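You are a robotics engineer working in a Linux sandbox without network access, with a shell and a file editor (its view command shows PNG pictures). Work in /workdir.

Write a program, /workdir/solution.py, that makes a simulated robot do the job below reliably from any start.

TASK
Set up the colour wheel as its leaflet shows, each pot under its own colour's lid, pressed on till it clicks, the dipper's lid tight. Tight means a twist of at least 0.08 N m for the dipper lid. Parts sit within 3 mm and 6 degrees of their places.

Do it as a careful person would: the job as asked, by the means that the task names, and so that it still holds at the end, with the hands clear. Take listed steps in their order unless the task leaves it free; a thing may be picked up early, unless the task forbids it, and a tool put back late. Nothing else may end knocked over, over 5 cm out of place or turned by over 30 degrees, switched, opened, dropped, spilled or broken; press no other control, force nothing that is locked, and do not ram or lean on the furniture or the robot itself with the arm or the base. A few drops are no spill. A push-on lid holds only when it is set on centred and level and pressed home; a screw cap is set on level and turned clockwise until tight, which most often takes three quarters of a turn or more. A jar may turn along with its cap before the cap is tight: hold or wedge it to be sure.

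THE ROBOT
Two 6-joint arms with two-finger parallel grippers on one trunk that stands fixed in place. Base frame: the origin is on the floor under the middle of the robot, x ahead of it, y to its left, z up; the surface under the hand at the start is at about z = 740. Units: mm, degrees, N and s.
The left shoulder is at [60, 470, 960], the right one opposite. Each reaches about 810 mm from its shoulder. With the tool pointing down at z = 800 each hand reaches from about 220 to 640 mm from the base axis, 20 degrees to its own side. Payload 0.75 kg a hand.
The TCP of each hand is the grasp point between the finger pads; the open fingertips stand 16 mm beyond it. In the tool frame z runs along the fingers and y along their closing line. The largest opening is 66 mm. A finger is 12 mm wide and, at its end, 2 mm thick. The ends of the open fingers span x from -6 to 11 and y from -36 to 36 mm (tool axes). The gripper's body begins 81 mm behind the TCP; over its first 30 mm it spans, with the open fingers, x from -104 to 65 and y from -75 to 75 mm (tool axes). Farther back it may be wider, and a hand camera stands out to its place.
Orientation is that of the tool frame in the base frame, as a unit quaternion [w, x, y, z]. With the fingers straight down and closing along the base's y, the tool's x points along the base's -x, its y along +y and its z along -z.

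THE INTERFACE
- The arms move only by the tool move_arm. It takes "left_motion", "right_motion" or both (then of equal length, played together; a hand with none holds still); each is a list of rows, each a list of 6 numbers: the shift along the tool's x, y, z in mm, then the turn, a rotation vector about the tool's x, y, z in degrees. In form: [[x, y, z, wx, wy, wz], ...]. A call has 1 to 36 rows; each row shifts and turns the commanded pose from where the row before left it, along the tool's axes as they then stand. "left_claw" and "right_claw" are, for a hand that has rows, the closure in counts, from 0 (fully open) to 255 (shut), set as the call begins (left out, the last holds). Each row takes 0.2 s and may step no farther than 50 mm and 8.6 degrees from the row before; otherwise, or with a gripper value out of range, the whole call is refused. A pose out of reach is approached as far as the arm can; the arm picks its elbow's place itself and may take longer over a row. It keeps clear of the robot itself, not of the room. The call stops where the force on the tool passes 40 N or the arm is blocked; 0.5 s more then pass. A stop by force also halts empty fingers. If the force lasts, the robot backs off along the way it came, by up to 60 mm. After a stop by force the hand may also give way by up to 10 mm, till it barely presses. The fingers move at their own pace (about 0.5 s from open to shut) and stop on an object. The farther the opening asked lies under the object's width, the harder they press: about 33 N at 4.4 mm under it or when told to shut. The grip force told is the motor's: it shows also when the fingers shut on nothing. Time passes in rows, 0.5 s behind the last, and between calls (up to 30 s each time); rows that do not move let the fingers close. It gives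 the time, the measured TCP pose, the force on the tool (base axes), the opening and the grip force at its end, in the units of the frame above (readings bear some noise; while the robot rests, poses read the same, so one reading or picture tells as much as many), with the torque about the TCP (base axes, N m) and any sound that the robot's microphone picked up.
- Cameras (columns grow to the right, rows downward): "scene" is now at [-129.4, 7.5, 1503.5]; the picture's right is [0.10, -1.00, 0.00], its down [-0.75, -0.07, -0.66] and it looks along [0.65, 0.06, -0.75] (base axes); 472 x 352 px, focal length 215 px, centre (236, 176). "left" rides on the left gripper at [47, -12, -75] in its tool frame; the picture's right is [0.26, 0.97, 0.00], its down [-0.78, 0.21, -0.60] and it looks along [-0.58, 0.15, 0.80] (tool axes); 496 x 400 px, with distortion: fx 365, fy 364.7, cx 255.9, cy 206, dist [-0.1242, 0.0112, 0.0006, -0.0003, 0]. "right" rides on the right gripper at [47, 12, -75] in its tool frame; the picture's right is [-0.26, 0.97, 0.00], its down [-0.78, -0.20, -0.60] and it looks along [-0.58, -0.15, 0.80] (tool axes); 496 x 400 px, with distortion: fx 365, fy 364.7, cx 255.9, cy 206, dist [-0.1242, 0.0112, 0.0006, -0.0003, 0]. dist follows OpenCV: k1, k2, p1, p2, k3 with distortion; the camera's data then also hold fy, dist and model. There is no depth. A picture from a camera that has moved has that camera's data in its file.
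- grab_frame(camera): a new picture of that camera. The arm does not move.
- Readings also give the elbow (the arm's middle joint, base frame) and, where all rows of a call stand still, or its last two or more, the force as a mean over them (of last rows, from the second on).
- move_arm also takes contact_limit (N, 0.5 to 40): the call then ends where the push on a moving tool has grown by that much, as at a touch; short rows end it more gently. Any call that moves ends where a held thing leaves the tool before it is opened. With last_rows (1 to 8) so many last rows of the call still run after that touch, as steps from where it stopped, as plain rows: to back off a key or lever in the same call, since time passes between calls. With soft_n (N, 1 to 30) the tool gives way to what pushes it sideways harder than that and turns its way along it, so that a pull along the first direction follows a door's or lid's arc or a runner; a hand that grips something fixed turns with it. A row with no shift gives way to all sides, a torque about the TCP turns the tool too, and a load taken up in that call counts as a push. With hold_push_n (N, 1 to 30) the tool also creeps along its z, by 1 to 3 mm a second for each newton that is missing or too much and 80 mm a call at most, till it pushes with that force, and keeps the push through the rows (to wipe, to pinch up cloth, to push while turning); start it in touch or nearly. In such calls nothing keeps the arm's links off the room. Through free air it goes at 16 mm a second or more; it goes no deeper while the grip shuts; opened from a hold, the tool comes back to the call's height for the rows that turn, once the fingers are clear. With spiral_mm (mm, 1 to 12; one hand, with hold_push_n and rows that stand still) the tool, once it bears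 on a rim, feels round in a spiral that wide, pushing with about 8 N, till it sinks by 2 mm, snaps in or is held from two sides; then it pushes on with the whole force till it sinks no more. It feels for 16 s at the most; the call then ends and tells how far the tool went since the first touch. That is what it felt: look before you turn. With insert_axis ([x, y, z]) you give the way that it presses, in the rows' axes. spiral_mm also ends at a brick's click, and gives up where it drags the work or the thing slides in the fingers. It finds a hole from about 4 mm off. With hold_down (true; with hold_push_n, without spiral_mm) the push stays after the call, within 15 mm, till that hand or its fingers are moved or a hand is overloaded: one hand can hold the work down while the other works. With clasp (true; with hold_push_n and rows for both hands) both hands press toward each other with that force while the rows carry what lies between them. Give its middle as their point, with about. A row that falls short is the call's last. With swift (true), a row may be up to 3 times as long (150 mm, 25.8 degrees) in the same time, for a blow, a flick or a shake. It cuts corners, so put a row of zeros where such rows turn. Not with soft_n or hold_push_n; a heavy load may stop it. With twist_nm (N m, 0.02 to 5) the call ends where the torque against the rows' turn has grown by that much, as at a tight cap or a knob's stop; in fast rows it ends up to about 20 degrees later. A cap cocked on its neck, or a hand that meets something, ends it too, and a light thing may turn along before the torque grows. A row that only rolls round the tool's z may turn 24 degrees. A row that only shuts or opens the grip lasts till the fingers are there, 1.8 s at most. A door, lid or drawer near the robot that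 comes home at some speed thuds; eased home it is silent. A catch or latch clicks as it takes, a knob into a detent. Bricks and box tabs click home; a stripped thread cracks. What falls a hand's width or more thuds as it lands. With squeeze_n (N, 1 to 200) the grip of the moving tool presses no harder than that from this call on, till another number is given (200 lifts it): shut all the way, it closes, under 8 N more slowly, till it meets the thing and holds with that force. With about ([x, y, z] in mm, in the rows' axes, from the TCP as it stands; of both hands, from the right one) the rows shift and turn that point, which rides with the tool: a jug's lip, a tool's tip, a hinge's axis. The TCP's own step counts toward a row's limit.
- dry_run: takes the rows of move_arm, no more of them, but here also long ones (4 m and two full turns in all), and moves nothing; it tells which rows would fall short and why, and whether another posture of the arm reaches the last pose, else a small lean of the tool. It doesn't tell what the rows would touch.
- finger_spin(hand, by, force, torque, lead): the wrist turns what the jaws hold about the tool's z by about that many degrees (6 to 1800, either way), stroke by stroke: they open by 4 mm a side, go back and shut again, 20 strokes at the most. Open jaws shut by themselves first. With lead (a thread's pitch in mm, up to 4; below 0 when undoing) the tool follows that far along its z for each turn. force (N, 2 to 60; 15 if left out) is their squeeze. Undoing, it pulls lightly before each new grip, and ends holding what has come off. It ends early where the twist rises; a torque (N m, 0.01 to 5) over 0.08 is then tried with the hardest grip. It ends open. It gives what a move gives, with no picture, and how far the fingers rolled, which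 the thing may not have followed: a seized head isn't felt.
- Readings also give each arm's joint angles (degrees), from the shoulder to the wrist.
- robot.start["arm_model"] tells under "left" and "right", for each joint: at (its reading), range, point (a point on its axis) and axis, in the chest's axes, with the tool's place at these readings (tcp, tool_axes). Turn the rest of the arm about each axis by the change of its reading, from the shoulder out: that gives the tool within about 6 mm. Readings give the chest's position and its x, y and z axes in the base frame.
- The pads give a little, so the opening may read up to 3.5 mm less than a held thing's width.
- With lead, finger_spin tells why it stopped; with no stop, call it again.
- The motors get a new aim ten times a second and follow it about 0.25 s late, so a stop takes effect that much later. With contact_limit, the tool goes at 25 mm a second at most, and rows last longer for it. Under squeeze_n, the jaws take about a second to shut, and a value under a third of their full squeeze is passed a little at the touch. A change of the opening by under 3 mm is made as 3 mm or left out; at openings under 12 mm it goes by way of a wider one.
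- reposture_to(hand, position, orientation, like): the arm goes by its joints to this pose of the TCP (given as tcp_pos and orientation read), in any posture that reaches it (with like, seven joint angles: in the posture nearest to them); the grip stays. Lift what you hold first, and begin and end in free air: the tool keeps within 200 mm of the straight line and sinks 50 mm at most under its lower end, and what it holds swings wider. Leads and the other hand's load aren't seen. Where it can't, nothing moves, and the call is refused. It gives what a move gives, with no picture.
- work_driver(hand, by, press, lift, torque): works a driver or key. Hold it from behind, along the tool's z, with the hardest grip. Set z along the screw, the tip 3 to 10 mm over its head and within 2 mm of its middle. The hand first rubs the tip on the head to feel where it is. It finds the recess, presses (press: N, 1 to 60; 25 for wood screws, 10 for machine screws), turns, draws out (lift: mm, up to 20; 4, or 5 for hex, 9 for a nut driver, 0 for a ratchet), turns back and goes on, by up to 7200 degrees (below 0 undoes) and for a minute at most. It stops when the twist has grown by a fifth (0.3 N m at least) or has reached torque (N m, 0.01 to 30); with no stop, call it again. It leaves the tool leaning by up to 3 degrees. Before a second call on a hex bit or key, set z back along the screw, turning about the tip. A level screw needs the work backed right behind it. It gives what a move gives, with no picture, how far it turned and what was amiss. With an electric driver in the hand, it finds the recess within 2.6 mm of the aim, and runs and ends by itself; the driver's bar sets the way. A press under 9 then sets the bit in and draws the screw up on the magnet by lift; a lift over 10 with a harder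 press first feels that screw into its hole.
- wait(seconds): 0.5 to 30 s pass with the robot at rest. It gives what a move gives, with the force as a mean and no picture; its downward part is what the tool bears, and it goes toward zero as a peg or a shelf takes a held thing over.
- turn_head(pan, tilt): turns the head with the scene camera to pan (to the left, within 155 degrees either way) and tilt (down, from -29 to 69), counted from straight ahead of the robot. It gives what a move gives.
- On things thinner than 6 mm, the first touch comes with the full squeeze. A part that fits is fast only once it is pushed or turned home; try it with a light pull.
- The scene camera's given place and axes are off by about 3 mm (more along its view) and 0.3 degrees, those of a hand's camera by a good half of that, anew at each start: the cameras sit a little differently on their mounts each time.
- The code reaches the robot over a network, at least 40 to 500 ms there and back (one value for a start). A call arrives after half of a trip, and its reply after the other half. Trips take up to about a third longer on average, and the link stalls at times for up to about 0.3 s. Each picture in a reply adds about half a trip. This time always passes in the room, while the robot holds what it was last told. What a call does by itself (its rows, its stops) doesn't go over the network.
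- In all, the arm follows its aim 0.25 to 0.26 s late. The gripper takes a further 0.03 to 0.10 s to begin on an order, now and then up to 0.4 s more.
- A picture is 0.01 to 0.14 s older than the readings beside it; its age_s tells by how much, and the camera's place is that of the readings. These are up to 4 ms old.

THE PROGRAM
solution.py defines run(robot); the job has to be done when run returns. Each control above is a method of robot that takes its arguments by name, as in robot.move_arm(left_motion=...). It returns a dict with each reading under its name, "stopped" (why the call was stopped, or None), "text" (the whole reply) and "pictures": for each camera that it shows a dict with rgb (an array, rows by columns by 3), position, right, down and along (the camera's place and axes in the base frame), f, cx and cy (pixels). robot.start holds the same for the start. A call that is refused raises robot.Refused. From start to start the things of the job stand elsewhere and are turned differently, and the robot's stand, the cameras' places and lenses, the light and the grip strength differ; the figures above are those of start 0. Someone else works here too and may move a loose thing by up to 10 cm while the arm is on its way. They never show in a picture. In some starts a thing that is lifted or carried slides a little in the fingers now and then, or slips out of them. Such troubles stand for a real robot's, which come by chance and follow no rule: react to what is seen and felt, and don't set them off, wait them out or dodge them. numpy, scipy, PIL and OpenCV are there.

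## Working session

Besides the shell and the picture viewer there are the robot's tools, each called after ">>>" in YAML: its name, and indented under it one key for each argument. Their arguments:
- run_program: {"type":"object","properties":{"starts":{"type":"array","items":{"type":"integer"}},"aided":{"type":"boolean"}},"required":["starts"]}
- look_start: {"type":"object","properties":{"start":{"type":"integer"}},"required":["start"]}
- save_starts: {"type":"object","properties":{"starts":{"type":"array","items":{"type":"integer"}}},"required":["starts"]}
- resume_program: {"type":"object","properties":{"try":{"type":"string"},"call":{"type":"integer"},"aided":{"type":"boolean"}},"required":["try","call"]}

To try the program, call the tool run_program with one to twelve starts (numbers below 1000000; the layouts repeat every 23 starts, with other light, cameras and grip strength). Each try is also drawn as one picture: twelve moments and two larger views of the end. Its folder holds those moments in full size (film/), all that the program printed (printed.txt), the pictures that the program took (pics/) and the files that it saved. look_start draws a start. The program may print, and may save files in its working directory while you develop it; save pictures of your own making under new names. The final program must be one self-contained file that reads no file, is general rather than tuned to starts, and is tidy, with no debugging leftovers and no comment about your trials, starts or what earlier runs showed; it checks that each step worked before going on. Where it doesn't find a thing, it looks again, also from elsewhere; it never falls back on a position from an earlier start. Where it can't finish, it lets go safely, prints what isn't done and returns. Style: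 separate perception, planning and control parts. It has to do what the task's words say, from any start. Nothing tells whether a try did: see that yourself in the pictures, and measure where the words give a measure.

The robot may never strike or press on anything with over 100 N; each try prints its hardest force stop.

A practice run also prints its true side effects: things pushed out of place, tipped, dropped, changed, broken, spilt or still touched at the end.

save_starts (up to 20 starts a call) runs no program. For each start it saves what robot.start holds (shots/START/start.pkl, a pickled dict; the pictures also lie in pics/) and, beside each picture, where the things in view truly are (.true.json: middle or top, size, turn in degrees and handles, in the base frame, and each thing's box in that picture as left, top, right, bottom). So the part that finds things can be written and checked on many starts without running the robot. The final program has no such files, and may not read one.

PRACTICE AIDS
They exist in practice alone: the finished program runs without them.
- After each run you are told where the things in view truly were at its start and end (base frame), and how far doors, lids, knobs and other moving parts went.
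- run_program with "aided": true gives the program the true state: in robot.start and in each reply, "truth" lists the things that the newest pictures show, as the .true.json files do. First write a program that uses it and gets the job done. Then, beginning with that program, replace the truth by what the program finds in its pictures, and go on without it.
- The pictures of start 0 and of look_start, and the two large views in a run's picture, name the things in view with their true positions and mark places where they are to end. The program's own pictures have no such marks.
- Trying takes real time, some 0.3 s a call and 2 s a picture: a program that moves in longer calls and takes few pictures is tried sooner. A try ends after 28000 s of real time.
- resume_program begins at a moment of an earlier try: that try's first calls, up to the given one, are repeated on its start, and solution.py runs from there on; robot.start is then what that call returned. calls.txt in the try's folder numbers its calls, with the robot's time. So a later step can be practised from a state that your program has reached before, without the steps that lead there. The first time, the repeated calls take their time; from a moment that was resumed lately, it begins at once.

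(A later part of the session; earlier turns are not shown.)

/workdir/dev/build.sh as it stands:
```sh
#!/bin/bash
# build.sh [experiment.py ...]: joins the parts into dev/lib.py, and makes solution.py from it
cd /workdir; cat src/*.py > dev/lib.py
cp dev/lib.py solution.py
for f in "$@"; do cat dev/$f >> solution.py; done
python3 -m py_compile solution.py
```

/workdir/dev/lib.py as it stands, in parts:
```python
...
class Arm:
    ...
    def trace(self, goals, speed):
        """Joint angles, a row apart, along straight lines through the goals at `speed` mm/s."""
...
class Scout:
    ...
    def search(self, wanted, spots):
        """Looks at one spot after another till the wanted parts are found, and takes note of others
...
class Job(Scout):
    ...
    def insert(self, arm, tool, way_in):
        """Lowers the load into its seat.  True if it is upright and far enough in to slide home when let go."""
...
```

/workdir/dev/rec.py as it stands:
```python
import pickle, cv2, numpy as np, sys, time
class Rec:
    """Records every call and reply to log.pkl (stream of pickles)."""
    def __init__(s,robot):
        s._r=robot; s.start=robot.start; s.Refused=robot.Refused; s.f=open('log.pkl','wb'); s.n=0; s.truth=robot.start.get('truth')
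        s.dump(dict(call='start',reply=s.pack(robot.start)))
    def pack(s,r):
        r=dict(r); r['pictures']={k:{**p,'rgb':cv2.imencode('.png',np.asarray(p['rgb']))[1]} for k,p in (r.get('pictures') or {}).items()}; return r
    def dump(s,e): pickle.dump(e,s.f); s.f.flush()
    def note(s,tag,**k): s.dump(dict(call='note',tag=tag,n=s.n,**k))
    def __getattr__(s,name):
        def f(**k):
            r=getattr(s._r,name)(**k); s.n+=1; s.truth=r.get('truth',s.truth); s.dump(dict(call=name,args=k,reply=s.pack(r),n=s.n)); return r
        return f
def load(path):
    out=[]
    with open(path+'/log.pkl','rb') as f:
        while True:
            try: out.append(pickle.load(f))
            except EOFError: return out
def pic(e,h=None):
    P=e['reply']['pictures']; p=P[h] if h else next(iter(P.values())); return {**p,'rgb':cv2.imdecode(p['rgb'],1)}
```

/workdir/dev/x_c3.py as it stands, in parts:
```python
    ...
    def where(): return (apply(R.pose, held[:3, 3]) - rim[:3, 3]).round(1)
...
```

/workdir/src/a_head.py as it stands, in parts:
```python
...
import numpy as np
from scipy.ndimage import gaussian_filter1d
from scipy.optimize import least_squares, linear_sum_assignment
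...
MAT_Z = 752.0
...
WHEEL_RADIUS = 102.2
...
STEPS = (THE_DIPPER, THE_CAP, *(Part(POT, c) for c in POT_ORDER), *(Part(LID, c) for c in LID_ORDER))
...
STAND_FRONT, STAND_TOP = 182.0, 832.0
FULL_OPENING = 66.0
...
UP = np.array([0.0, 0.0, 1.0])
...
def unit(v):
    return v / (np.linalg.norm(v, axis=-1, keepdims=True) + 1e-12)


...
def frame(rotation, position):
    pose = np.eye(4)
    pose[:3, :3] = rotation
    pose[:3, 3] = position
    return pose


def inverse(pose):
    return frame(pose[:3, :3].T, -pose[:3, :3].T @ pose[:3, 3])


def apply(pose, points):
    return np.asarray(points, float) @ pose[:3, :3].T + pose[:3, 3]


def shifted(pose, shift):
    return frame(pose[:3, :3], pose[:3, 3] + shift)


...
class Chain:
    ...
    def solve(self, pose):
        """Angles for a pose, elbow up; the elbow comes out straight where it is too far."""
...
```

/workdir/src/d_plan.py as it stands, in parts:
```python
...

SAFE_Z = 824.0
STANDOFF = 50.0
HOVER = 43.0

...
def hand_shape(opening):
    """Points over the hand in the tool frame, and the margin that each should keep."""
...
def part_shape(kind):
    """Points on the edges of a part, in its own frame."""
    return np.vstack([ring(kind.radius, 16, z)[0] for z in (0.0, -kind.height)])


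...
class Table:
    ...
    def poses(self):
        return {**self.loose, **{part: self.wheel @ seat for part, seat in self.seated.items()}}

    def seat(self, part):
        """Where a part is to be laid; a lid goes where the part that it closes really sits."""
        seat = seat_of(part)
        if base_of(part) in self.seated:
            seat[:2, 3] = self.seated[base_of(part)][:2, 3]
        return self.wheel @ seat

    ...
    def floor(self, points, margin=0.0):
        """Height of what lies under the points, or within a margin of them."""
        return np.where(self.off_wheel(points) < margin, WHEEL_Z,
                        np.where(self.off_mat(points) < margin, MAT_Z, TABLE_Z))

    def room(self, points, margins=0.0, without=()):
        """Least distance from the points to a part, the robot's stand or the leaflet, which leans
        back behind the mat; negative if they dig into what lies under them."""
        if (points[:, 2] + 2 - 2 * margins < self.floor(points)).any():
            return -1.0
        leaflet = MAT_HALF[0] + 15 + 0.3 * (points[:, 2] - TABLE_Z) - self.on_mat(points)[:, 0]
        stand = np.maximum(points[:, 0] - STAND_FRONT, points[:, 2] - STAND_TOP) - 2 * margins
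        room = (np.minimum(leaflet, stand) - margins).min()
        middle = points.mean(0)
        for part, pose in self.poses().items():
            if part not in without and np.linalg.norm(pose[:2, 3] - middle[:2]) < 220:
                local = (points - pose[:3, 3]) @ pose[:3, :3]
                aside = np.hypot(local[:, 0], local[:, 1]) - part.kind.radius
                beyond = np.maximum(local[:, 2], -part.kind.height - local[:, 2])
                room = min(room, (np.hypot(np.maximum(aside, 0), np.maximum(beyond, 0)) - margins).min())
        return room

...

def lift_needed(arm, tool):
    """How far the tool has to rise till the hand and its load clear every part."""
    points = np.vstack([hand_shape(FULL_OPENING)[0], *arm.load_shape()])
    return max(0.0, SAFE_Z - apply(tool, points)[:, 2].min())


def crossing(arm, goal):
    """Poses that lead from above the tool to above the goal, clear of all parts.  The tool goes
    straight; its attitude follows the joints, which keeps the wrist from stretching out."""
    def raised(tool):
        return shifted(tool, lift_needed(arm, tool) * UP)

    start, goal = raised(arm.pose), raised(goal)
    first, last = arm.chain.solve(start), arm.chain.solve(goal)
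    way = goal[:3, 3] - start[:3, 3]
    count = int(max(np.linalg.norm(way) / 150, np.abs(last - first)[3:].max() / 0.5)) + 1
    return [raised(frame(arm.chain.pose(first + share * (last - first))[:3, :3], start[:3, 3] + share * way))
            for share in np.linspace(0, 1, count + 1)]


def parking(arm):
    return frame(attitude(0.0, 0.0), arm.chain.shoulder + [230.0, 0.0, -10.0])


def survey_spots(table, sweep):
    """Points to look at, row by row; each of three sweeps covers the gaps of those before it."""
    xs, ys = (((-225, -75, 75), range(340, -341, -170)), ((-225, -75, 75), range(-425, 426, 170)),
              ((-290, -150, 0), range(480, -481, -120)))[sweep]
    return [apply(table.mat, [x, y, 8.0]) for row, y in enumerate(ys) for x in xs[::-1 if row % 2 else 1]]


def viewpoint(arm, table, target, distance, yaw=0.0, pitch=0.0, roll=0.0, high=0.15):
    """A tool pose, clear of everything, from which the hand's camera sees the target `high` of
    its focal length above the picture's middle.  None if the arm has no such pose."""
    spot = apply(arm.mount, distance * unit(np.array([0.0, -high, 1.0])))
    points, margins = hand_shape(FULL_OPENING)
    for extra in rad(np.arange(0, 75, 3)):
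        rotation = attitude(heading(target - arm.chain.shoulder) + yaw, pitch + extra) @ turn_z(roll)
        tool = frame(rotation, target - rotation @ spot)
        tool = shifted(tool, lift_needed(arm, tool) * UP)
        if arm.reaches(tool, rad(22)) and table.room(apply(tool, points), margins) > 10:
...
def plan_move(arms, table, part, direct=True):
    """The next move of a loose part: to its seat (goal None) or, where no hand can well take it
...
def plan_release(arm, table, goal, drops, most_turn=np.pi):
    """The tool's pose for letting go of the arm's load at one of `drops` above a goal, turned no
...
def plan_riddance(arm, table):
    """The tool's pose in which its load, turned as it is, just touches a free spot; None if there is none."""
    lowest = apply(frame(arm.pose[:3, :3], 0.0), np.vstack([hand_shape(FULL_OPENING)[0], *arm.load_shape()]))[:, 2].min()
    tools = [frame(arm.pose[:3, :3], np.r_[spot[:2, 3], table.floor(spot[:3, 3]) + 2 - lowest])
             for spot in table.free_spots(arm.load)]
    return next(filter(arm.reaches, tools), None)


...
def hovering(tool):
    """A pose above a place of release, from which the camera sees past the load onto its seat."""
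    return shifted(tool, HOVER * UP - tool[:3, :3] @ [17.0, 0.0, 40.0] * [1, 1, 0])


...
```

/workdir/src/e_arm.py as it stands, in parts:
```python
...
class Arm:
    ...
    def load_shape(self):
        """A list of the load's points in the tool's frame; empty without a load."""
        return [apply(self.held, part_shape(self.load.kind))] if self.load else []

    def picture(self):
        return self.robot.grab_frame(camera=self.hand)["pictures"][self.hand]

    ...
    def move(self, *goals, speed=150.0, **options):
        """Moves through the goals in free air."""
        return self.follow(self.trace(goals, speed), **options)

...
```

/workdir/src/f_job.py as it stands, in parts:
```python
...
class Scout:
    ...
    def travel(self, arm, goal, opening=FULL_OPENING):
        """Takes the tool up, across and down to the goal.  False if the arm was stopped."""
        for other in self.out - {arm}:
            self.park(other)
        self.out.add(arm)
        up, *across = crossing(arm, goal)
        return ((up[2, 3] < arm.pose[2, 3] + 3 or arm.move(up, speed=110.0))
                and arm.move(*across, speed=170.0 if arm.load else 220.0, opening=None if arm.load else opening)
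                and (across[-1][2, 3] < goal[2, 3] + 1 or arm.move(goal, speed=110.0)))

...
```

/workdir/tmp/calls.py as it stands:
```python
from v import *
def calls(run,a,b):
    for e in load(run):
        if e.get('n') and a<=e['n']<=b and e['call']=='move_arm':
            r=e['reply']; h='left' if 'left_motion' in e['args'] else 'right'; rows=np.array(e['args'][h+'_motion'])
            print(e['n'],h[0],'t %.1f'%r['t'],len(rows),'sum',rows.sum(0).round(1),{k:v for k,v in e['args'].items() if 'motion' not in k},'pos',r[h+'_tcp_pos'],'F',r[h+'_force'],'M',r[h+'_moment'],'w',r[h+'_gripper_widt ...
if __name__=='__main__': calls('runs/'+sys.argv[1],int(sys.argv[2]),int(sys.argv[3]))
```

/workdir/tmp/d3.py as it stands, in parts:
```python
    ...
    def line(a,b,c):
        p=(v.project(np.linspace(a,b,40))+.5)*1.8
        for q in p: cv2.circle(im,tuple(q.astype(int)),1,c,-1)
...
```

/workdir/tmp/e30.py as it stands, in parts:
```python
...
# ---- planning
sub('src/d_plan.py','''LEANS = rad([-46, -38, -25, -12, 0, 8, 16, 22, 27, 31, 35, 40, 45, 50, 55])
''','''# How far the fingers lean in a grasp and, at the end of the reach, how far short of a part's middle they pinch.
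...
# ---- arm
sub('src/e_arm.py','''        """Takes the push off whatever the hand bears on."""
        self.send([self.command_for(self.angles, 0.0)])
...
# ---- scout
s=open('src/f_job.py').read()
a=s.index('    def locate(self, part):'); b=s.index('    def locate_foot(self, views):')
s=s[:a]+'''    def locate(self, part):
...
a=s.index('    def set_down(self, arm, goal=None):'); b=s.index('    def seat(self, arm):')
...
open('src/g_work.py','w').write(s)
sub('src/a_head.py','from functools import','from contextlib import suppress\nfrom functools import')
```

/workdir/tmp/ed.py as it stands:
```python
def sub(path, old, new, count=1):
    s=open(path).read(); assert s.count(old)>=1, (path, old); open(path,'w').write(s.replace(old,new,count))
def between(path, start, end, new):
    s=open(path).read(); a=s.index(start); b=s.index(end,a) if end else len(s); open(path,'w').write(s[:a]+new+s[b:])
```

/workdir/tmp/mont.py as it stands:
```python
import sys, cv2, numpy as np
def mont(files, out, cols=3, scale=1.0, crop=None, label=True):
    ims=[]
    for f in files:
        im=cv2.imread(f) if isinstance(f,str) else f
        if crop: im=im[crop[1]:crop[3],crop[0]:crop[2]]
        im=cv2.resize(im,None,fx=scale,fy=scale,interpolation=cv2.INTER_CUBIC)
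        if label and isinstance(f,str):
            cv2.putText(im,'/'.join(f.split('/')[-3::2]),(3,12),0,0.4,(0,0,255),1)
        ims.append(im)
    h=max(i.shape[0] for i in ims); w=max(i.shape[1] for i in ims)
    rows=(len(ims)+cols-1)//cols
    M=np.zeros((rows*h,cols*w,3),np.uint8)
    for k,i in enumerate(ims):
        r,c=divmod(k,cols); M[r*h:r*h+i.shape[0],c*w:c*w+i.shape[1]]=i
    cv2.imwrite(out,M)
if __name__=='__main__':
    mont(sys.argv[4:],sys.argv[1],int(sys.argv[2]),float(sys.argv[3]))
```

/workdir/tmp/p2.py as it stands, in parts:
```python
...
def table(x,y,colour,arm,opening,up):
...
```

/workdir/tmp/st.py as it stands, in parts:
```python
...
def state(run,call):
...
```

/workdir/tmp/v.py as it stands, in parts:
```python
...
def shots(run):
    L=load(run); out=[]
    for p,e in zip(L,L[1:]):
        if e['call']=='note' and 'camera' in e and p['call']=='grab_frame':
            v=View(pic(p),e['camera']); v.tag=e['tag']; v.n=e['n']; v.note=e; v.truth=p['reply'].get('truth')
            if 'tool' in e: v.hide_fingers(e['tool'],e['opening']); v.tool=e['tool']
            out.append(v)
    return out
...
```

```bash
cd /workdir; python3 tmp/calls.py 033_start39 600 612 | cut -c1-260; sed -n '/602 .*pick R purple/,$p' runs/033_start39/trace.txt | cut -c1-200 | head -40; cat runs/033_start39/printed.txt | tail -5; ls runs/033_start39 runs/033_start39/film; cat tmp/v.py
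```

```text
600 r t 878.9 1 sum [ 0.8 -9.9 -0.3  0.4  0.1  0.9] {} pos [540.3, -107.8, 773.2] F [1.4, 0.2, -1.4] M [0.02, 0.0, 0.01] w 43.1 0.1  
601 r t 879.7 1 sum [-1.1 -0.7 -0.3  0.1 -0.3  0. ] {} pos [542.7, -107.7, 774.3] F [4.5, 3.2, -2.2] M [-0.05, 0.03, -0.01] w 43.1 0.1  
602 r t 881.3 4 sum [0. 0. 0. 0. 0. 0.] {'squeeze_n': 200.0, 'right_claw': 255} pos [542.0, -109.0, 774.4] F [-1.1, 1.3, 0.9] M [0.03, -0.03, -0.05] w 31.0 33.4  
603 r t 883.1 6 sum [-27.8   0.1 -68.4   0.    0.2   0.3] {} pos [541.1, -108.8, 840.4] F [0.4, 1.0, -2.7] M [0.06, -0.09, 0.05] w 31.0 33.3  
604 r t 885.4 8 sum [-50.9 192.5  22.3  -6.9   0.8 -18. ] {} pos [447.4, 43.1, 849.7] F [-0.2, -0.9, -0.7] M [0.05, -0.05, -0.01] w 0.0 25.7 stopped in row 6 (right hand): the held thing left the tool; the commanded pose is now the measured one 
605 r t 886.3 1 sum [-2.8 -4.8 -9.2  0.8 -0.9  0.1] {} pos [446.9, 41.0, 847.7] F [5.9, 8.9, -2.3] M [-0.01, 0.01, 0.05] w 0.0 25.4  
606 r t 890.5 18 sum [ 360.  -349.7 -180.3   11.3   22.7   55.4] {'right_claw': 0} pos [289.0, -475.5, 953.5] F [3.2, 1.1, 0.0] M [0.04, 0.0, -0.04] w 65.7 0.1  
607 l t 893.9 14 sum [-328.  -170.9   76.5   -8.7   12.    87.8] {'left_claw': 0} pos [431.8, 98.3, 842.2] F [-6.1, 6.8, 0.2] M [0.01, -0.05, 0.06] w 66.0 0.1  
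609 l t 896.5 9 sum [-12.2 -31.3  -2.4   7.1  -0.2 -39.5] {'left_claw': 0} pos [407.9, 74.9, 844.2] F [-3.6, 5.0, 0.1] M [0.06, 0.02, -0.07] w 66.0 0.2  
611 l t 898.9 8 sum [-12.5 -30.3  -2.6   7.   -0.3 -39. ] {'left_claw': 0} pos [405.8, 40.2, 843.7] F [-1.7, 2.3, 0.6] M [0.02, 0.01, -0.03] w 66.0 0.0  
 602    < pick R purple lid [-1.4 -1.2 10.6]<158.0@40 = True
 602    > seat R
 604     !! right stopped in row 6 (right hand): the held thing left the tool; the commanded pose is now the measured one None [452.6  40.8 848.3] [-0.2, -0.9, -0.7] [0.05, -0.05, -0.01] 0.0
 604     SLIP
 604   < carry = None
 604   > carry purple lid
 612    < triangulate purple lid [453.6  42.3 762. ]<0.0@63 = [446.6  55.8 788.9]<7.1@-20
 612    < locate_closely purple lid = False
 614    < recognise purple lid [453.6  42.3 762. ]<0.0@63 = None
 616    < recognise purple lid [453.6  42.3 762. ]<0.0@63 = [450.   47.7 762.1]<0.0@115
 618    < recognise purple lid [453.6  42.3 762. ]<0.0@63 = [457.5  49.8 762. ]<0.0@158
 620    < recognise purple lid [453.6  42.3 762. ]<0.0@63 = None
 622    < recognise purple lid [453.6  42.3 762. ]<0.0@63 = None
 624    < recognise purple lid [453.6  42.3 762. ]<0.0@63 = [453.   50.2 762.1]<0.0@142
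 626    < recognise purple lid [453.6  42.3 762. ]<0.0@63 = None
 630    < recognise purple lid [453.6  42.3 762. ]<0.0@63 = None
 634    < recognise purple lid [453.6  42.3 762. ]<0.0@63 = [449.1  45.3 762. ]<0.0@118
 636    < recognise purple lid [453.6  42.3 762. ]<0.0@63 = [447.6  48.5 762. ]<0.0@47
 640    < recognise purple lid [453.6  42.3 762. ]<0.0@63 = None
 644    < recognise purple lid [453.6  42.3 762. ]<0.0@63 = None
 648    < recognise purple lid [453.6  42.3 762. ]<0.0@63 = None
 652    < recognise purple lid [453.6  42.3 762. ]<0.0@63 = [453.3  44.5 762. ]<0.0@92
 656    < recognise purple lid [453.6  42.3 762. ]<0.0@63 = None
 660    < recognise purple lid [453.6  42.3 762. ]<0.0@63 = [462.4  47.3 762. ]<0.0@-80
 664    < recognise purple lid [453.6  42.3 762. ]<0.0@63 = None
 668    < recognise purple lid [453.6  42.3 762. ]<0.0@63 = None
 670    < recognise purple lid [453.6  42.3 762. ]<0.0@63 = None
 672    < recognise purple lid [453.6  42.3 762. ]<0.0@63 = None
 674    < recognise purple lid [453.6  42.3 762. ]<0.0@63 = None
 678    < recognise purple lid [453.6  42.3 762. ]<0.0@63 = None
 680    < recognise purple lid [453.6  42.3 762. ]<0.0@63 = None
 684    < recognise purple lid [453.6  42.3 762. ]<0.0@63 = None
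 688    < recognise purple lid [453.6  42.3 762. ]<0.0@63 = None
 692    < recognise purple lid [453.6  42.3 762. ]<0.0@63 = [462.1  37.6 762. ]<0.0@-44
 694    < recognise purple lid [453.6  42.3 762. ]<0.0@63 = None
 698    < recognise purple lid [453.6  42.3 762. ]<0.0@63 = None
 700    < recognise purple lid [453.6  42.3 762. ]<0.0@63 = None
 702    < recognise purple lid [453.6  42.3 762. ]<0.0@63 = None
 704    < recognise purple lid [453.6  42.3 762. ]<0.0@63 = None
 708    < recognise purple lid [453.6  42.3 762. ]<0.0@63 = None
Stopped: the purple lid could not be found.
Not done: purple lid, pink lid, red lid, orange lid, yellow lid
calls 826 cpu 48
runs/033_start39:
calls.txt
film
film.png
log.pkl
pics
printed.txt
solution.py
trace.txt

runs/033_start39/film:
00_0s.png
01_33s.png
02_83s.png
03_133s.png
04_187s.png
05_295s.png
06_416s.png
07_641s.png
08_749s.png
09_877s.png
10_1085s.png
11_1217s.png
import sys; sys.path.insert(0,'dev'); sys.path.insert(0,'tmp')
from lib import *
from rec import load,pic
from mont import mont
np.set_printoptions(precision=2,suppress=True,linewidth=220)
def shots(run):
    L=load(run); out=[]
    for p,e in zip(L,L[1:]):
        if e['call']=='note' and 'camera' in e and p['call']=='grab_frame':
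            v=View(pic(p),e['camera']); v.tag=e['tag']; v.n=e['n']; v.note=e; v.truth=p['reply'].get('truth')
            if 'tool' in e: v.hide_fingers(e['tool'],e['opening']); v.tool=e['tool']
            out.append(v)
    return out
def crop(v,centre,half=70,scale=3,lines=(),label=None):
    c=np.round(v.project(np.array(centre,float)[None])[0]).astype(int)
    im=cv2.copyMakeBorder(v.image[...,::-1].astype(np.uint8),500,500,500,500,0)
    c=np.clip(c,-300,700)
    im=im[500+c[1]-half:500+c[1]+half,500+c[0]-half:500+c[0]+half]
    im=cv2.resize(im,None,fx=scale,fy=scale,interpolation=cv2.INTER_CUBIC)
    for pts in lines:
        for p in (v.project(pts)-c+half+0.5)*scale-0.5: cv2.circle(im,tuple(np.round(p*16).astype(int)),10,(0,0,255),-1,cv2.LINE_AA,4)
    if label: cv2.putText(im,label,(3,14),0,0.5,(0,0,255),1)
    return im
def part_named(name):
    if name=='water dipper': return THE_DIPPER
    if name=='dipper lid': return THE_CAP
    w=name.split()
    if name.endswith('paint pot'): return Part(POT,w[0])
    if name.endswith('pot lid'): return Part(LID,w[0])
def true_pose(e):
    p=part_named(e['name']); t=rad(e['tilt']); ax=np.array([-np.sin(t),0,np.cos(t)])
    c=np.array(e['centre'],float)
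    if t<0.05: return frame(turn_z(rad(e['yaw'])),[c[0],c[1],e['foot_top_z'][0]+p.kind.height])
    return stance(c+ax*p.kind.height/2,ax)
def layout(s):
    import json
    T={}
    for c in ('scene','left','right'):
        for e in json.load(open('shots/%d/pics/000_%s.true.json'%(s,c)))['things']: T[e['name']]=e
    w=T['colour wheel disc']
    t=Table(frame(np.eye(3),[550,w['centre'][1],752]),frame(turn_z(rad(w['yaw'])),[*w['centre'][:2],769]))
    for n,e in T.items():
        if part_named(n): t.loose[part_named(n)]=true_pose(e)
    return t
def data(s):
    import pickle
    D=pickle.load(open('tmp/data%d.pkl'%s,'rb')); out=[]
    for d in D['V']:
        v=View({**d['png'],'rgb':cv2.imdecode(d['png']['rgb'],1)},d['camera']); v.hide_fingers(d['tool'],d['opening'])
        v.tag,v.n,v.truth,v.tool,v.hand=d['tag'],d['n'],d['truth'],d['tool'],d['hand']; out.append(v)
    T=[e for v in out for e in v.truth if 'disc' in e['name']][0]
    return out,Table(frame(np.eye(3),[D['wheel'][0,3]+550-T['centre'][0],D['wheel'][1,3],752]),D['wheel']),D
DS=(100,101,103,105,112,113,114,92,99,109)
def truths(v):
    return {part_named(e['name']):true_pose(e) for e in v.truth if part_named(e['name'])}
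def offset(V,t):
    T=[e for v in V if v.tag=='survey' for e in v.truth if 'disc' in e['name']][0]
    return np.r_[t.wheel[:2,3]-T['centre'][:2],0]
def hsv(c):
    return cv2.cvtColor(np.asarray(c,np.float32).reshape(1,-1,3),cv2.COLOR_RGB2HSV)[0]
```

```bash
cd /workdir; cat > tmp/r1.py <<'E'
from v import *
V=[v for v in shots('runs/033_start39') if 604<v.n<620]
ims=[cv2.resize(v.image[...,::-1].astype(np.uint8),None,fx=1.0,fy=1.0) for v in V[:6]]
cv2.imwrite('tmp/a.png',np.vstack([np.hstack(ims[:3]),np.hstack(ims[3:6])]))
print([v.n for v in V])
E
python3 tmp/r1.py
```

```text
[608, 610, 612, 614, 616, 618]
```

View /workdir/tmp/a.png

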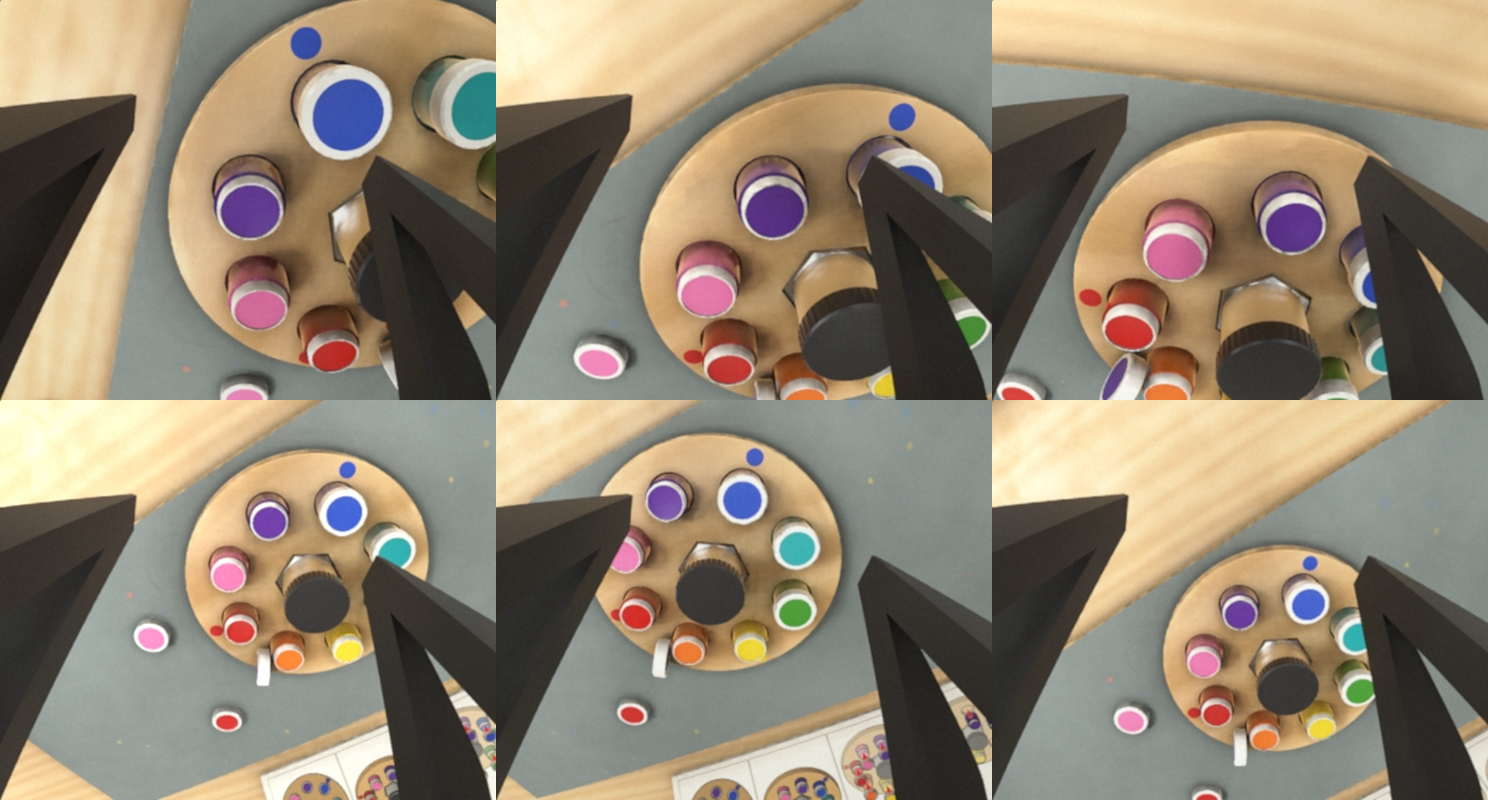

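```bash
cd /workdir; python3 tmp/calls.py 033_start57 519 525 | cut -c1-230; grep -h "note STUCK\|note DROP" runs/032_*/trace.txt | cut -c1-170 | awk '{$1="";print}' | grep -B1 STUCK | grep -v "^--"; cat shots/0/pics/000_scene.true.json | python3 -c "
import json,sys
d=json.load(sys.stdin); print(d.keys())
for e in d['things']: print(e['name'],e.get('centre'),e.get('size'))" | head -40
```

```text
519 r t 788.5 4 sum [0. 0. 0. 0. 0. 0.] {'squeeze_n': 200.0, 'right_claw': 255} pos [370.5, -149.5, 774.8] F [-2.7, -2.8, 1.3] M [-0.03, 0.02, -0.05] w 28.3 32.8  
520 r t 790.4 6 sum [ -8.7 -16.2 -93.5   1.5  -0.8   1.5] {} pos [372.1, -152.5, 857.9] F [0.4, -0.6, -3.2] M [0.05, -0.02, 0.02] w 28.3 33.0  
521 r t 792.7 8 sum [-132.    93.6   11.7   -0.2    0.3   -8.6] {} pos [356.7, 6.1, 858.4] F [-4.0, -7.5, -0.9] M [0.04, 0.0, 0.03] w 28.3 33.0  
522 r t 794.0 4 sum [ 5.   3.  43.8 -0.5  0.1 -0.4] {} pos [358.3, 10.7, 820.7] F [0.7, 1.5, 2.9] M [-0.02, 0.02, -0.02] w 0.0 26.1 stopped in row 4 (right hand): the held thing left the tool; the commanded pose is now the measure
523 r t 795.3 3 sum [ -8.2  -2.4 -29.4   0.1  -0.8   0.8] {} pos [359.4, 11.2, 836.7] F [-0.3, -1.7, -2.4] M [0.03, -0.05, 0.09] w 0.0 25.7  
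524 r t 797.1 6 sum [  52.4   12.7 -128.7   -1.    15.1    4. ] {'right_claw': 0} pos [314.0, -26.2, 979.6] F [-3.7, -8.7, -3.5] M [0.06, -0.05, 0.06] w 66.1 0.0  thud
 note DROP purple pot [402. 39.8 859.4] ([286.0, 132.0, 755.0], 90, -151.0)
 note STUCK the purple pot would not go into its place ([286.0, 132.0, 755.0], 90, -151.0)
 note DROP pink lid [451.3 -1.2 847.2] ([357.0, 141.0, 757.0], 92, 28.0)
 note STUCK the pink lid could not be found ([375.0, 139.0, 745.0], 180, 117.0)
 note DROP pink pot [529.4 65.6 862.2] ([687.0, 131.0, 767.0], 90, 161.0)
 note STUCK the pink pot could not be found ([697.0, 128.0, 767.0], 90, 161.0)
 note DROP yellow pot [547.4 132.6 860.3] ([479.0, 238.0, 769.0], 180, -173.0)
 note STUCK the yellow pot could not be found ([479.0, 238.0, 769.0], 180, -173.0)
 note DROP teal lid [498.8 -60.7 846.6] ([490.0, -184.0, 757.0], 180, 73.0)
 note STUCK the teal lid could not be found ([490.0, -184.0, 757.0], 180, 73.0)
 note DROP purple lid [439.7 -47.7 852.1] ([508.0, -89.0, 785.0], 55, -132.0)
 note STUCK the purple lid could not be found
 note STUCK the red lid would not go into its place ([528.0, -150.0, 766.0], 135, 150.0)
 note DROP yellow lid [ 517.5 -136.3 847.9] ([481.0, -188.0, 765.0], 33, 178.0)
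 note STUCK the yellow lid would not go into its place ([481.0, -188.0, 765.0], 33, 178.0)
 note DROP pink pot [512.9 4.4 864.6] ([651.0, -19.0, 767.0], 90, -143.0)
 note STUCK no hand can take the pink pot to its place ([651.0, -19.0, 767.0], 90, -143.0)
 note DROP blue lid [405.6 -62.6 845.2] ([324.0, -192.0, 745.0], 180, 90.0)
 note STUCK the blue lid could not be found ([324.0, -192.0, 745.0], 180, 90.0)
 note DROP red lid [522.5 -61.5 848.3] ([556.0, -132.0, 757.0], 180, -145.0)
 note STUCK the red lid could not be found ([556.0, -132.0, 757.0], 180, -145.0)
 note DROP blue lid [472.3 0.4 848.4] ([297.0, -339.0, 757.0], 90, -114.0)
 note STUCK the blue lid would not go into its place ([249.0, -1043.0, 5.0], 180, 18.0)
dict_keys(['time_s', 'things'])
colour wheel disc [510.0, 60.0, 760.0] [202.0, 202.0, 17.0]
yellow paint pot [450.0, 260.0, 769.0] [30.0, 30.0, 34.0]
orange paint pot [628.0, 281.0, 769.0] [30.0, 30.0, 34.0]
red paint pot [454.0, 404.0, 769.0] [30.0, 30.0, 34.0]
pink paint pot [653.0, 107.0, 769.0] [30.0, 30.0, 34.0]
purple paint pot [399.0, 198.0, 769.0] [30.0, 30.0, 34.0]
blue paint pot [400.0, 396.0, 769.0] [30.0, 30.0, 34.0]
teal paint pot [438.0, 317.0, 769.0] [30.0, 30.0, 34.0]
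green paint pot [344.0, 302.0, 757.0] [30.0, 30.0, 34.0]
water dipper [639.0, 360.0, 777.0] [46.0, 53.0, 49.0]
yellow pot lid [326.0, -266.0, 745.0] [33.0, 33.0, 10.0]
orange pot lid [443.0, -296.0, 757.0] [33.0, 33.0, 10.0]
red pot lid [645.0, -132.0, 757.0] [33.0, 33.0, 10.0]
pink pot lid [388.0, -81.0, 753.0] [33.0, 33.0, 10.0]
purple pot lid [542.0, -81.0, 757.0] [33.0, 33.0, 10.0]
blue pot lid [433.0, -156.0, 757.0] [33.0, 33.0, 10.0]
```

```bash
cd /workdir; cat > tmp/r2.py <<'E'
import re,sys,glob,numpy as np
for f in sorted(sum([glob.glob('runs/%s*/trace.txt'%a) for a in sys.argv[1:]],[])):
    import pickle; sys.path.insert(0,'dev'); from rec import load
    L=load(f[:-10]); S=[e for e in L if e['call']=='note' and e['tag']=='state']
    lines=open(f).read().split('\n')
    for i,l in enumerate(lines):
        m=re.match(r'\s*(\d+)\s+note DROP (.*?) \[(.*?)\](.*)',l)
        if not m: continue
        n=int(m[1]); p=np.array(m[3].split(),float); w=[e for e in S if e['n']<=n][-1]['state']['wheel'][:2,3]
        name=m[2].replace('pot','paint pot').replace(' lid',' pot lid').replace('dipper pot lid','dipper lid'); name='water dipper' if name=='dipper' else name
        T=[t for e in L if e.get('n',0)>n and e['call']=='grab_frame' and e['n']<n+30 for t in e['reply'].get('truth') or [] if t['name']==name][:1]
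        print(f[5:-10],m[2].ljust(11),'off wheel %4.0f'%(np.linalg.norm(p[:2]-w)-102),'z %.0f'%p[2],*['went %3.0f tilt %3d z %d'%(np.linalg.norm(np.array(t['centre'][:2])-p[:2]),t['tilt'],t['centre'][2]) for t in T])
E
python3 tmp/r2.py 032 | sort -k6,6n | cut -c12- | sort -k5,5n
```

```text
 pink pot    off wheel  -96 z 865 went 140 tilt  90 z 767
 teal lid    off wheel  -91 z 849 went 149 tilt   0 z 757
 pink pot    off wheel  -80 z 861 went  65 tilt   0 z 786
 pink pot    off wheel  -80 z 862 went 179 tilt  90 z 767
 teal lid    off wheel  -78 z 847 went 124 tilt 180 z 757
 pink pot    off wheel  -75 z 862 went  89 tilt   0 z 786
 yellow pot  off wheel  -53 z 864 went 233 tilt  90 z 755
 orange pot  off wheel  -47 z 859 went 292 tilt  90 z 755
 purple lid  off wheel  -47 z 850 went  89 tilt  37 z 766
 orange pot  off wheel  -46 z 862 went  83 tilt   0 z 786
 pink pot    off wheel  -46 z 861 went 202 tilt  90 z 767
 blue lid    off wheel  -45 z 848 went 1067 tilt 180 z 5
 blue lid    off wheel  -34 z 850 went 161 tilt   0 z 745
 yellow lid  off wheel  -34 z 847 went  79 tilt   0 z 757
 red lid     off wheel  -33 z 848 went  78 tilt 180 z 757
 green pot   off wheel  -31 z 863 went  78 tilt   0 z 769
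 purple lid  off wheel  -31 z 852 went  80 tilt  55 z 785
 yellow pot  off wheel  -30 z 863 went  96 tilt  90 z 767
 green pot   off wheel  -27 z 860 went  87 tilt  90 z 767
 blue lid    off wheel  -21 z 843 went  99 tilt   0 z 757
 blue pot    off wheel  -21 z 860 went  92 tilt   0 z 769
 red pot     off wheel  -21 z 864 went  83 tilt   0 z 769
 pink lid    off wheel  -18 z 847 went 160 tilt 180 z 745
 yellow pot  off wheel  -18 z 860 went 126 tilt 180 z 769
 orange lid  off wheel  -16 z 851 went  84 tilt   0 z 757
 pink lid    off wheel  -14 z 847 went  90 tilt   0 z 757
 green pot   off wheel  -12 z 860 went 125 tilt  90 z 767
 yellow lid  off wheel   -8 z 850 went  85 tilt   0 z 757
 yellow lid  off wheel   -7 z 848 went  63 tilt  33 z 765
 dipper lid  off wheel   -5 z 859
 dipper      off wheel   85 z 866 went 100 tilt  91 z 775
 dipper      off wheel   98 z 871 went  99 tilt   0 z 777
 dipper      off wheel  164 z 870 went  80 tilt   0 z 777
 purple pot  off wheel    7 z 859 went 148 tilt  90 z 755
 orange pot  off wheel   21 z 855 went  96 tilt   0 z 769
 dipper lid  off wheel   23 z 859
 blue lid    off wheel   30 z 845 went 153 tilt 180 z 745
 blue pot    off wheel   33 z 859 went 111 tilt  90 z 755
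 red lid     off wheel   36 z 846 went  95 tilt   0 z 757
 orange pot  off wheel   38 z 862 went 102 tilt   0 z 769
 teal lid    off wheel   43 z 844
 green lid   off wheel   47 z 844
 teal lid    off wheel   47 z 843
 dipper lid  off wheel   48 z 860
 dipper lid  off wheel   48 z 861
 red pot     off wheel   56 z 859 went  97 tilt   0 z 769
 teal lid    off wheel   56 z 841 went  75 tilt   0 z 745
 yellow pot  off wheel   57 z 860 went 297 tilt  90 z 755
 dipper lid  off wheel   64 z 850
 teal lid    off wheel   67 z 848
 yellow pot  off wheel   70 z 858 went  86 tilt   0 z 769
 teal pot    off wheel   86 z 860 went  79 tilt   0 z 769
 dipper lid  off wheel   87 z 854
 purple pot  off wheel   87 z 861 went  76 tilt   0 z 757
 orange lid  off wheel   88 z 849 went  46 tilt   0 z 757
 red pot     off wheel  114 z 857 went  90 tilt  90 z 755
 yellow lid  off wheel  129 z 844 went 101 tilt   0 z 745
 orange lid  off wheel  177 z 846 went  48 tilt   0 z 757
```

```bash
cd /workdir; cat > tmp/r3.py <<'E'
import re,sys,glob,numpy as np,os
sys.path.insert(0,'dev'); from rec import load
for f in sorted(sum([glob.glob('runs/%s*/trace.txt'%a) for a in sys.argv[1:]],[])):
    lines=open(f).read().split('\n'); cur='calib'; out=[]; last={}
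    for l in lines:
        m=re.match(r'\s*(\d+)\s+> (install|survey)(.*)',l)
        if m: cur=m[3].strip() or 'survey'
        m=re.match(r'\s*(\d+)\s+wheel True \[(.*?)\]',l)
        if m and np.linalg.norm(np.array(m[2].split(),float))>12: out.append('WHEEL %s@%s %.0f'%(cur,m[1],np.linalg.norm(np.array(m[2].split(),float))))
    L=load(f[:-10]); S=[e for e in L if e['call']=='note' and e['tag']=='state']
    from itertools import pairwise
    for a,b in pairwise(S):
        for k,p in a['state']['loose'].items():
            if k in b['state']['loose'] and (d:=np.linalg.norm(p[:3,3]-b['state']['loose'][k][:3,3]))>15 and k!=a['part']: out.append('other %d during %d @%d %.0f'%(k,a['part'],a['n'],d))
    for l,l2 in pairwise(lines):
        if re.search(r'< pick .*= False',l2) and '= None' in l: out.append('miss '+l2.split('pick')[1][:16]+'@'+l2.split()[0])
    print(f[5:-10],out)
E
python3 tmp/r3.py 02[3-9] 033 | cut -c1-220
```

```text
025_start1 ['other 17 during 12 @531 134', 'other 17 during 14 @592 135']
025_start11 ['WHEEL calib@56 32']
025_start12 []
025_start14 ['WHEEL calib@48 26', 'miss  L yellow pot [ @391']
025_start15 ['WHEEL calib@48 30']
025_start16 ['WHEEL calib@48 63', 'WHEEL calib@52 17', 'WHEEL calib@56 18']
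025_start17 ['other 9 during 13 @80 362', 'other 9 during 3 @249 361', 'miss  L orange pot [ @307']
025_start21 ['WHEEL calib@48 24']
025_start3 ['WHEEL calib@48 14', 'miss  R dipper lid [-@118']
025_start4 ['miss  L green pot [-0@412']
025_start5 []
025_start9 []
026_start5 ['WHEEL calib@10 33']
027_start5 []
028_start3 []
029_start0 []
029_start10 ['WHEEL calib@48 16']
029_start11 ['WHEEL calib@48 32', 'miss  R orange pot [-@85', 'miss  R dipper lid [-@126']
029_start13 []
029_start18 ['WHEEL calib@48 13', 'miss  L green pot [-0@393']
029_start19 ['WHEEL calib@48 15']
029_start2 ['WHEEL calib@48 16']
029_start20 []
029_start22 ['WHEEL calib@48 13']
029_start6 ['WHEEL calib@48 23', 'miss  L green pot [ 1@357']
029_start7 ['WHEEL calib@48 27']
029_start8 ['miss  R red pot [1.  @283']
033_start27 ['miss  R purple lid [ @653']
033_start31 []
033_start32 ['miss  L green pot [-0@491']
033_start35 []
033_start37 ['WHEEL calib@48 25']
033_start38 ['WHEEL calib@48 31', 'miss  L blue pot [ 1.@408']
033_start39 ['WHEEL calib@48 21', 'miss  R dipper lid [-@151', 'miss  L red pot [-0.3@273']
033_start40 ['other 9 during 13 @80 362', 'other 9 during 3 @373 361']
033_start42 ['WHEEL calib@66 16']
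033_start43 []
033_start44 ['WHEEL calib@48 24', 'miss  L green lid [-0@530']
033_start57 ['WHEEL calib@48 32', 'miss  L pink pot [-1.@235']
```

```bash
cd /workdir; cat tmp/ed.py; cat tmp/st.py; cp -r src src_bak_033; cat > tmp/e1.py <<'E'
from ed import *
sub('src/d_plan.py','''SAFE_Z = 824.0
''','''SAFE_Z = 824.0
CARRYING_GAP = 10.0
''')
sub('src/d_plan.py','''    def room(self, points, margins=0.0, without=()):''','''    def skyline(self, points, margin):
        """Height of the highest thing within a margin of each point.  A loose part counts everywhere,
        for it may have been moved."""
        heights = np.where(points[:, 0] < STAND_FRONT + margin, STAND_TOP, np.maximum(self.floor(points, margin), MAT_Z))
        for part, pose in self.poses().items():
            near = np.linalg.norm(points[:, :2] - pose[:2, 3], axis=1) < part.kind.radius + margin
            top = apply(pose, part_shape(part.kind))[:, 2].max()
            heights = np.where(near | (part in self.loose), np.maximum(heights, top), heights)
        return heights

    def room(self, points, margins=0.0, without=()):''')
between('src/d_plan.py','def lift_needed(arm, tool):','def parking(arm):','''def lift_needed(arm, tool):
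    """How far the tool has to rise till the hand and its load are higher than any part can be."""
    return max(0.0, SAFE_Z - apply(tool, arm.shape())[:, 2].min())


def swinging(arm, start, goal, most_turn, least_count):
    """The tool's rotations on its way from one pose to another.  They follow the joints, which keeps the
    wrist from stretching out."""
    first, last = arm.chain.solve(start), arm.chain.solve(goal)
    count = int(max(least_count, np.abs(last - first)[3:].max() / most_turn)) + 2
    return [arm.chain.pose(angles)[:3, :3] for angles in np.linspace(first, last, count)]


def crossing(arm, goal):
    """Poses that lead straight from above the tool to above the goal, clear of all parts."""
    def raised(tool):
        return shifted(tool, lift_needed(arm, tool) * UP)

    start, goal = raised(arm.pose), raised(goal)
    rotations = swinging(arm, start, goal, 0.5, np.linalg.norm(goal[:3, 3] - start[:3, 3]) / 150)
    return [raised(frame(*pose)) for pose in zip(rotations, np.linspace(start[:3, 3], goal[:3, 3], len(rotations)))]


def skirting(start, goal, radius):
    """Corners of a level way between two points that keeps out of a circle round the origin, and how far
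    along it they lie.  It leaves and enters the circle by the shortest way."""
    band = np.linspace(start, goal, 16)
    for _ in range(100):
        band[1:-1] = (band[:-2] + band[2:]) / 2
        band = unit(band) * np.maximum(np.linalg.norm(band, axis=1, keepdims=True), radius)
    corners = np.vstack([start, band, goal])
    return corners, np.r_[0.0, np.linalg.norm(np.diff(corners, axis=0), axis=1).cumsum()]


def carrying(arm, table, goal):
    """A crossing with a load.  It keeps low and, as far as the arm reaches, beside the wheel, so that a
    part that slips has a short fall onto flat ground."""
    centre, level = table.wheel[:2, 3], min(arm.pose[2, 3], goal[2, 3])
    ends = np.array([arm.pose[:2, 3], goal[:2, 3]]) - centre
    widest = min(WHEEL_RADIUS + arm.load.kind.radius + 20, np.linalg.norm(ends, axis=1).max())
    for radius in (widest, 0.75 * widest, 0.0):
        corners, lengths = skirting(*ends, radius)
        rotations = swinging(arm, arm.pose, goal, 0.15, lengths[-1] / 25)
        places = centre + interp1d(lengths, corners, axis=0)(np.linspace(0, lengths[-1], len(rotations)))
        tools = [frame(rotation, np.r_[place, level]) for rotation, place in zip(rotations, places)]
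        shapes = [apply(tool, arm.shape()) for tool in tools]
        lifts = np.array([(table.skyline(points, 15.0) + CARRYING_GAP - points[:, 2]).max() for points in shapes])
        tools = [shifted(tool, max(0.0, lift) * UP) for tool, lift in zip(tools, maximum_filter1d(lifts, 3))]
        if all(map(arm.reaches, tools)):
            return tools
    return crossing(arm, goal)


''')
sub('src/d_plan.py','''np.vstack([hand_shape(FULL_OPENING)[0], *arm.load_shape()]))[:, 2].min()''','''arm.shape())[:, 2].min()''')
sub('src/e_arm.py','''    def picture(self):''','''    def shape(self):
        """Points over the hand and its load, in the tool's frame."""
        return np.vstack([hand_shape(FULL_OPENING)[0], *self.load_shape()])

    def picture(self):''')
sub('src/a_head.py','from scipy.ndimage import gaussian_filter1d','from scipy.interpolate import interp1d\nfrom scipy.ndimage import gaussian_filter1d, maximum_filter1d')
sub('src/f_job.py','''        up, *across = crossing(arm, goal)
        return ((up[2, 3] < arm.pose[2, 3] + 3 or arm.move(up, speed=110.0))
                and arm.move(*across, speed=170.0 if arm.load else 220.0, opening=None if arm.load else opening)
                and (across[-1][2, 3] < goal[2, 3] + 1 or arm.move(goal, speed=110.0)))''','''        up, *across = carrying(arm, self.table, goal) if arm.load else crossing(arm, goal)
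        return ((up[2, 3] < arm.pose[2, 3] + 3 or arm.move(up, speed=110.0))
                and arm.move(*across, speed=130.0 if arm.load else 220.0, opening=None if arm.load else opening)
                and (abs(across[-1][2, 3] - goal[2, 3]) < 1 or arm.move(goal, speed=110.0)))''')
E
python3 tmp/e1.py && dev/build.sh hook.py
```

```text
def sub(path, old, new, count=1):
    s=open(path).read(); assert s.count(old)>=1, (path, old); open(path,'w').write(s.replace(old,new,count))
def between(path, start, end, new):
    s=open(path).read(); a=s.index(start); b=s.index(end,a) if end else len(s); open(path,'w').write(s[:a]+new+s[b:])
from v import *
def state(run,call):
    L=load('runs/'+run); st=dict(L[0]['reply']); st['pictures']={k:pic(L[0],k) for k in st['pictures']}
    class P: start=st
    job=Job(P); S=[e for e in L if e['call']=='note' and e['tag']=='state' and e['n']<=call][-1]['state']
    for a,sv in zip(job.arms,S['arms']):
        c=sv['chain']; a.chain=Chain(c['shoulder'],c['lengths'],c['zeros']); a.mount=sv['mount']; a.angles=sv['angles']
    t=job.table=Table(S['mat'],S['wheel']); t.loose={STEPS[k]:v for k,v in S['loose'].items()}; t.seated={STEPS[k]:v for k,v in S['seated'].items()}
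    return job
```

```bash
cd /workdir; cat > tmp/e2.py <<'E'
from ed import *
sub('src/a_head.py','from scipy.interpolate import interp1d\n','')
sub('src/d_plan.py','''        places = centre + interp1d(lengths, corners, axis=0)(np.linspace(0, lengths[-1], len(rotations)))
        tools = [frame(rotation, np.r_[place, level]) for rotation, place in zip(rotations, places)]
''','''        xs, ys = (np.interp(np.linspace(0, lengths[-1], len(rotations)), lengths, values) for values in (centre + corners).T)
        tools = [frame(rotation, [x, y, level]) for rotation, x, y in zip(rotations, xs, ys)]
''')
E
python3 tmp/e2.py && dev/build.sh hook.py; cat > tmp/r4.py <<'E'
from st import *
import time
ims=[]
for run in sys.argv[1:]:
    L=load('runs/'+run); N=[(e['n'],e['part']) for e in L if e['call']=='note' and e['tag']=='state']
    im=np.full((500,900,3),255,np.uint8); px=lambda p:(int(450-p[1]),int(720-p[0]))
    for n,k in N:
        job=state(run,n); t=job.table; part=STEPS[k]
        if part not in t.loose: continue
        m=plan_move(job.arms,t,part)
        if m.arm is None: continue
        a=m.arm; tool=t.loose.pop(part)@m.grasp; a.angles=a.chain.solve(tool); a.load=part; a.held=inverse(m.grasp)
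        g=plan_release(a,t,t.seat(part) if m.goal is None else m.goal,(1.0,3.5,6.0))
        if g is None: continue
        t0=time.time(); R=carrying(a,t,hovering(g)); dt=time.time()-t0
        z=[apply(T,a.load_shape()[0])[:,2].min() for T in R]
        if len(sys.argv)==2: print(part,len(R),'%.2f'%dt,np.round(z).astype(int))
        cv2.circle(im,px(t.wheel[:3,3]),102,(0,0,0),1)
        for p,q,h in zip(R,R[1:],z[1:]): cv2.line(im,px(p[:3,3]),px(q[:3,3]),(255,0,0) if h<790 else (0,160,0) if h<810 else (0,0,255),2)
    ims.append(im)
cv2.imwrite('tmp/a.png',np.vstack([np.hstack(ims[i:i+2]) for i in range(0,len(ims),2)]) if len(ims)>1 else ims[0])
E
python3 tmp/r4.py 033_start39; python3 tmp/r4.py 033_start39 033_start57 033_start32 033_start40
```

```text
dipper 15 0.06 [796 796 796 796 796 796 796 796 796 796 796 796 796 796 796]
dipper 15 0.06 [796 796 796 796 796 796 796 796 796 796 796 796 796 796 796]
dipper lid 18 0.02 [796 796 796 796 796 796 796 796 796 796 796 796 796 796 796 796 796 796]
dipper lid 18 0.02 [796 796 796 796 796 796 796 796 796 796 796 796 796 796 796 796 796 796]
dipper lid 8 0.05 [796 796 796 797 816 816 816 816]
pink pot 11 0.05 [796 796 796 796 821 821 821 821 821 821 821]
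red pot 14 0.05 [796 796 796 796 796 796 796 796 821 821 821 822 822 821]
red pot 14 0.06 [796 796 796 796 796 796 796 796 821 821 821 822 822 821]
orange pot 12 0.05 [796 796 796 796 796 796 796 796 796 796 796 796]
yellow pot 14 0.05 [796 796 796 796 796 796 796 796 797 801 820 820 821 821]
green pot 10 0.02 [796 796 796 796 796 796 796 796 802 802]
teal pot 13 0.01 [796 796 796 796 796 796 796 796 796 796 796 803 803]
blue pot 9 0.01 [796 796 796 796 796 796 796 822 822]
purple pot 19 0.02 [772 772 772 772 772 772 772 772 772 772 772 772 772 772 779 779 781 801 801]
green lid 24 0.03 [772 772 772 772 774 775 775 775 775 774 772 772 772 772 775 777 777 777 785 789 799 801 819 819]
teal lid 12 0.01 [772 772 772 772 772 772 772 772 774 774 774 772]
teal lid 15 0.02 [772 772 772 772 772 772 772 772 775 776 786 801 801 819 819]
blue lid 13 0.02 [772 772 772 772 772 772 772 772 779 801 801 817 817]
purple lid 15 0.02 [772 772 772 772 772 772 772 772 773 775 777 799 801 817 817]
```

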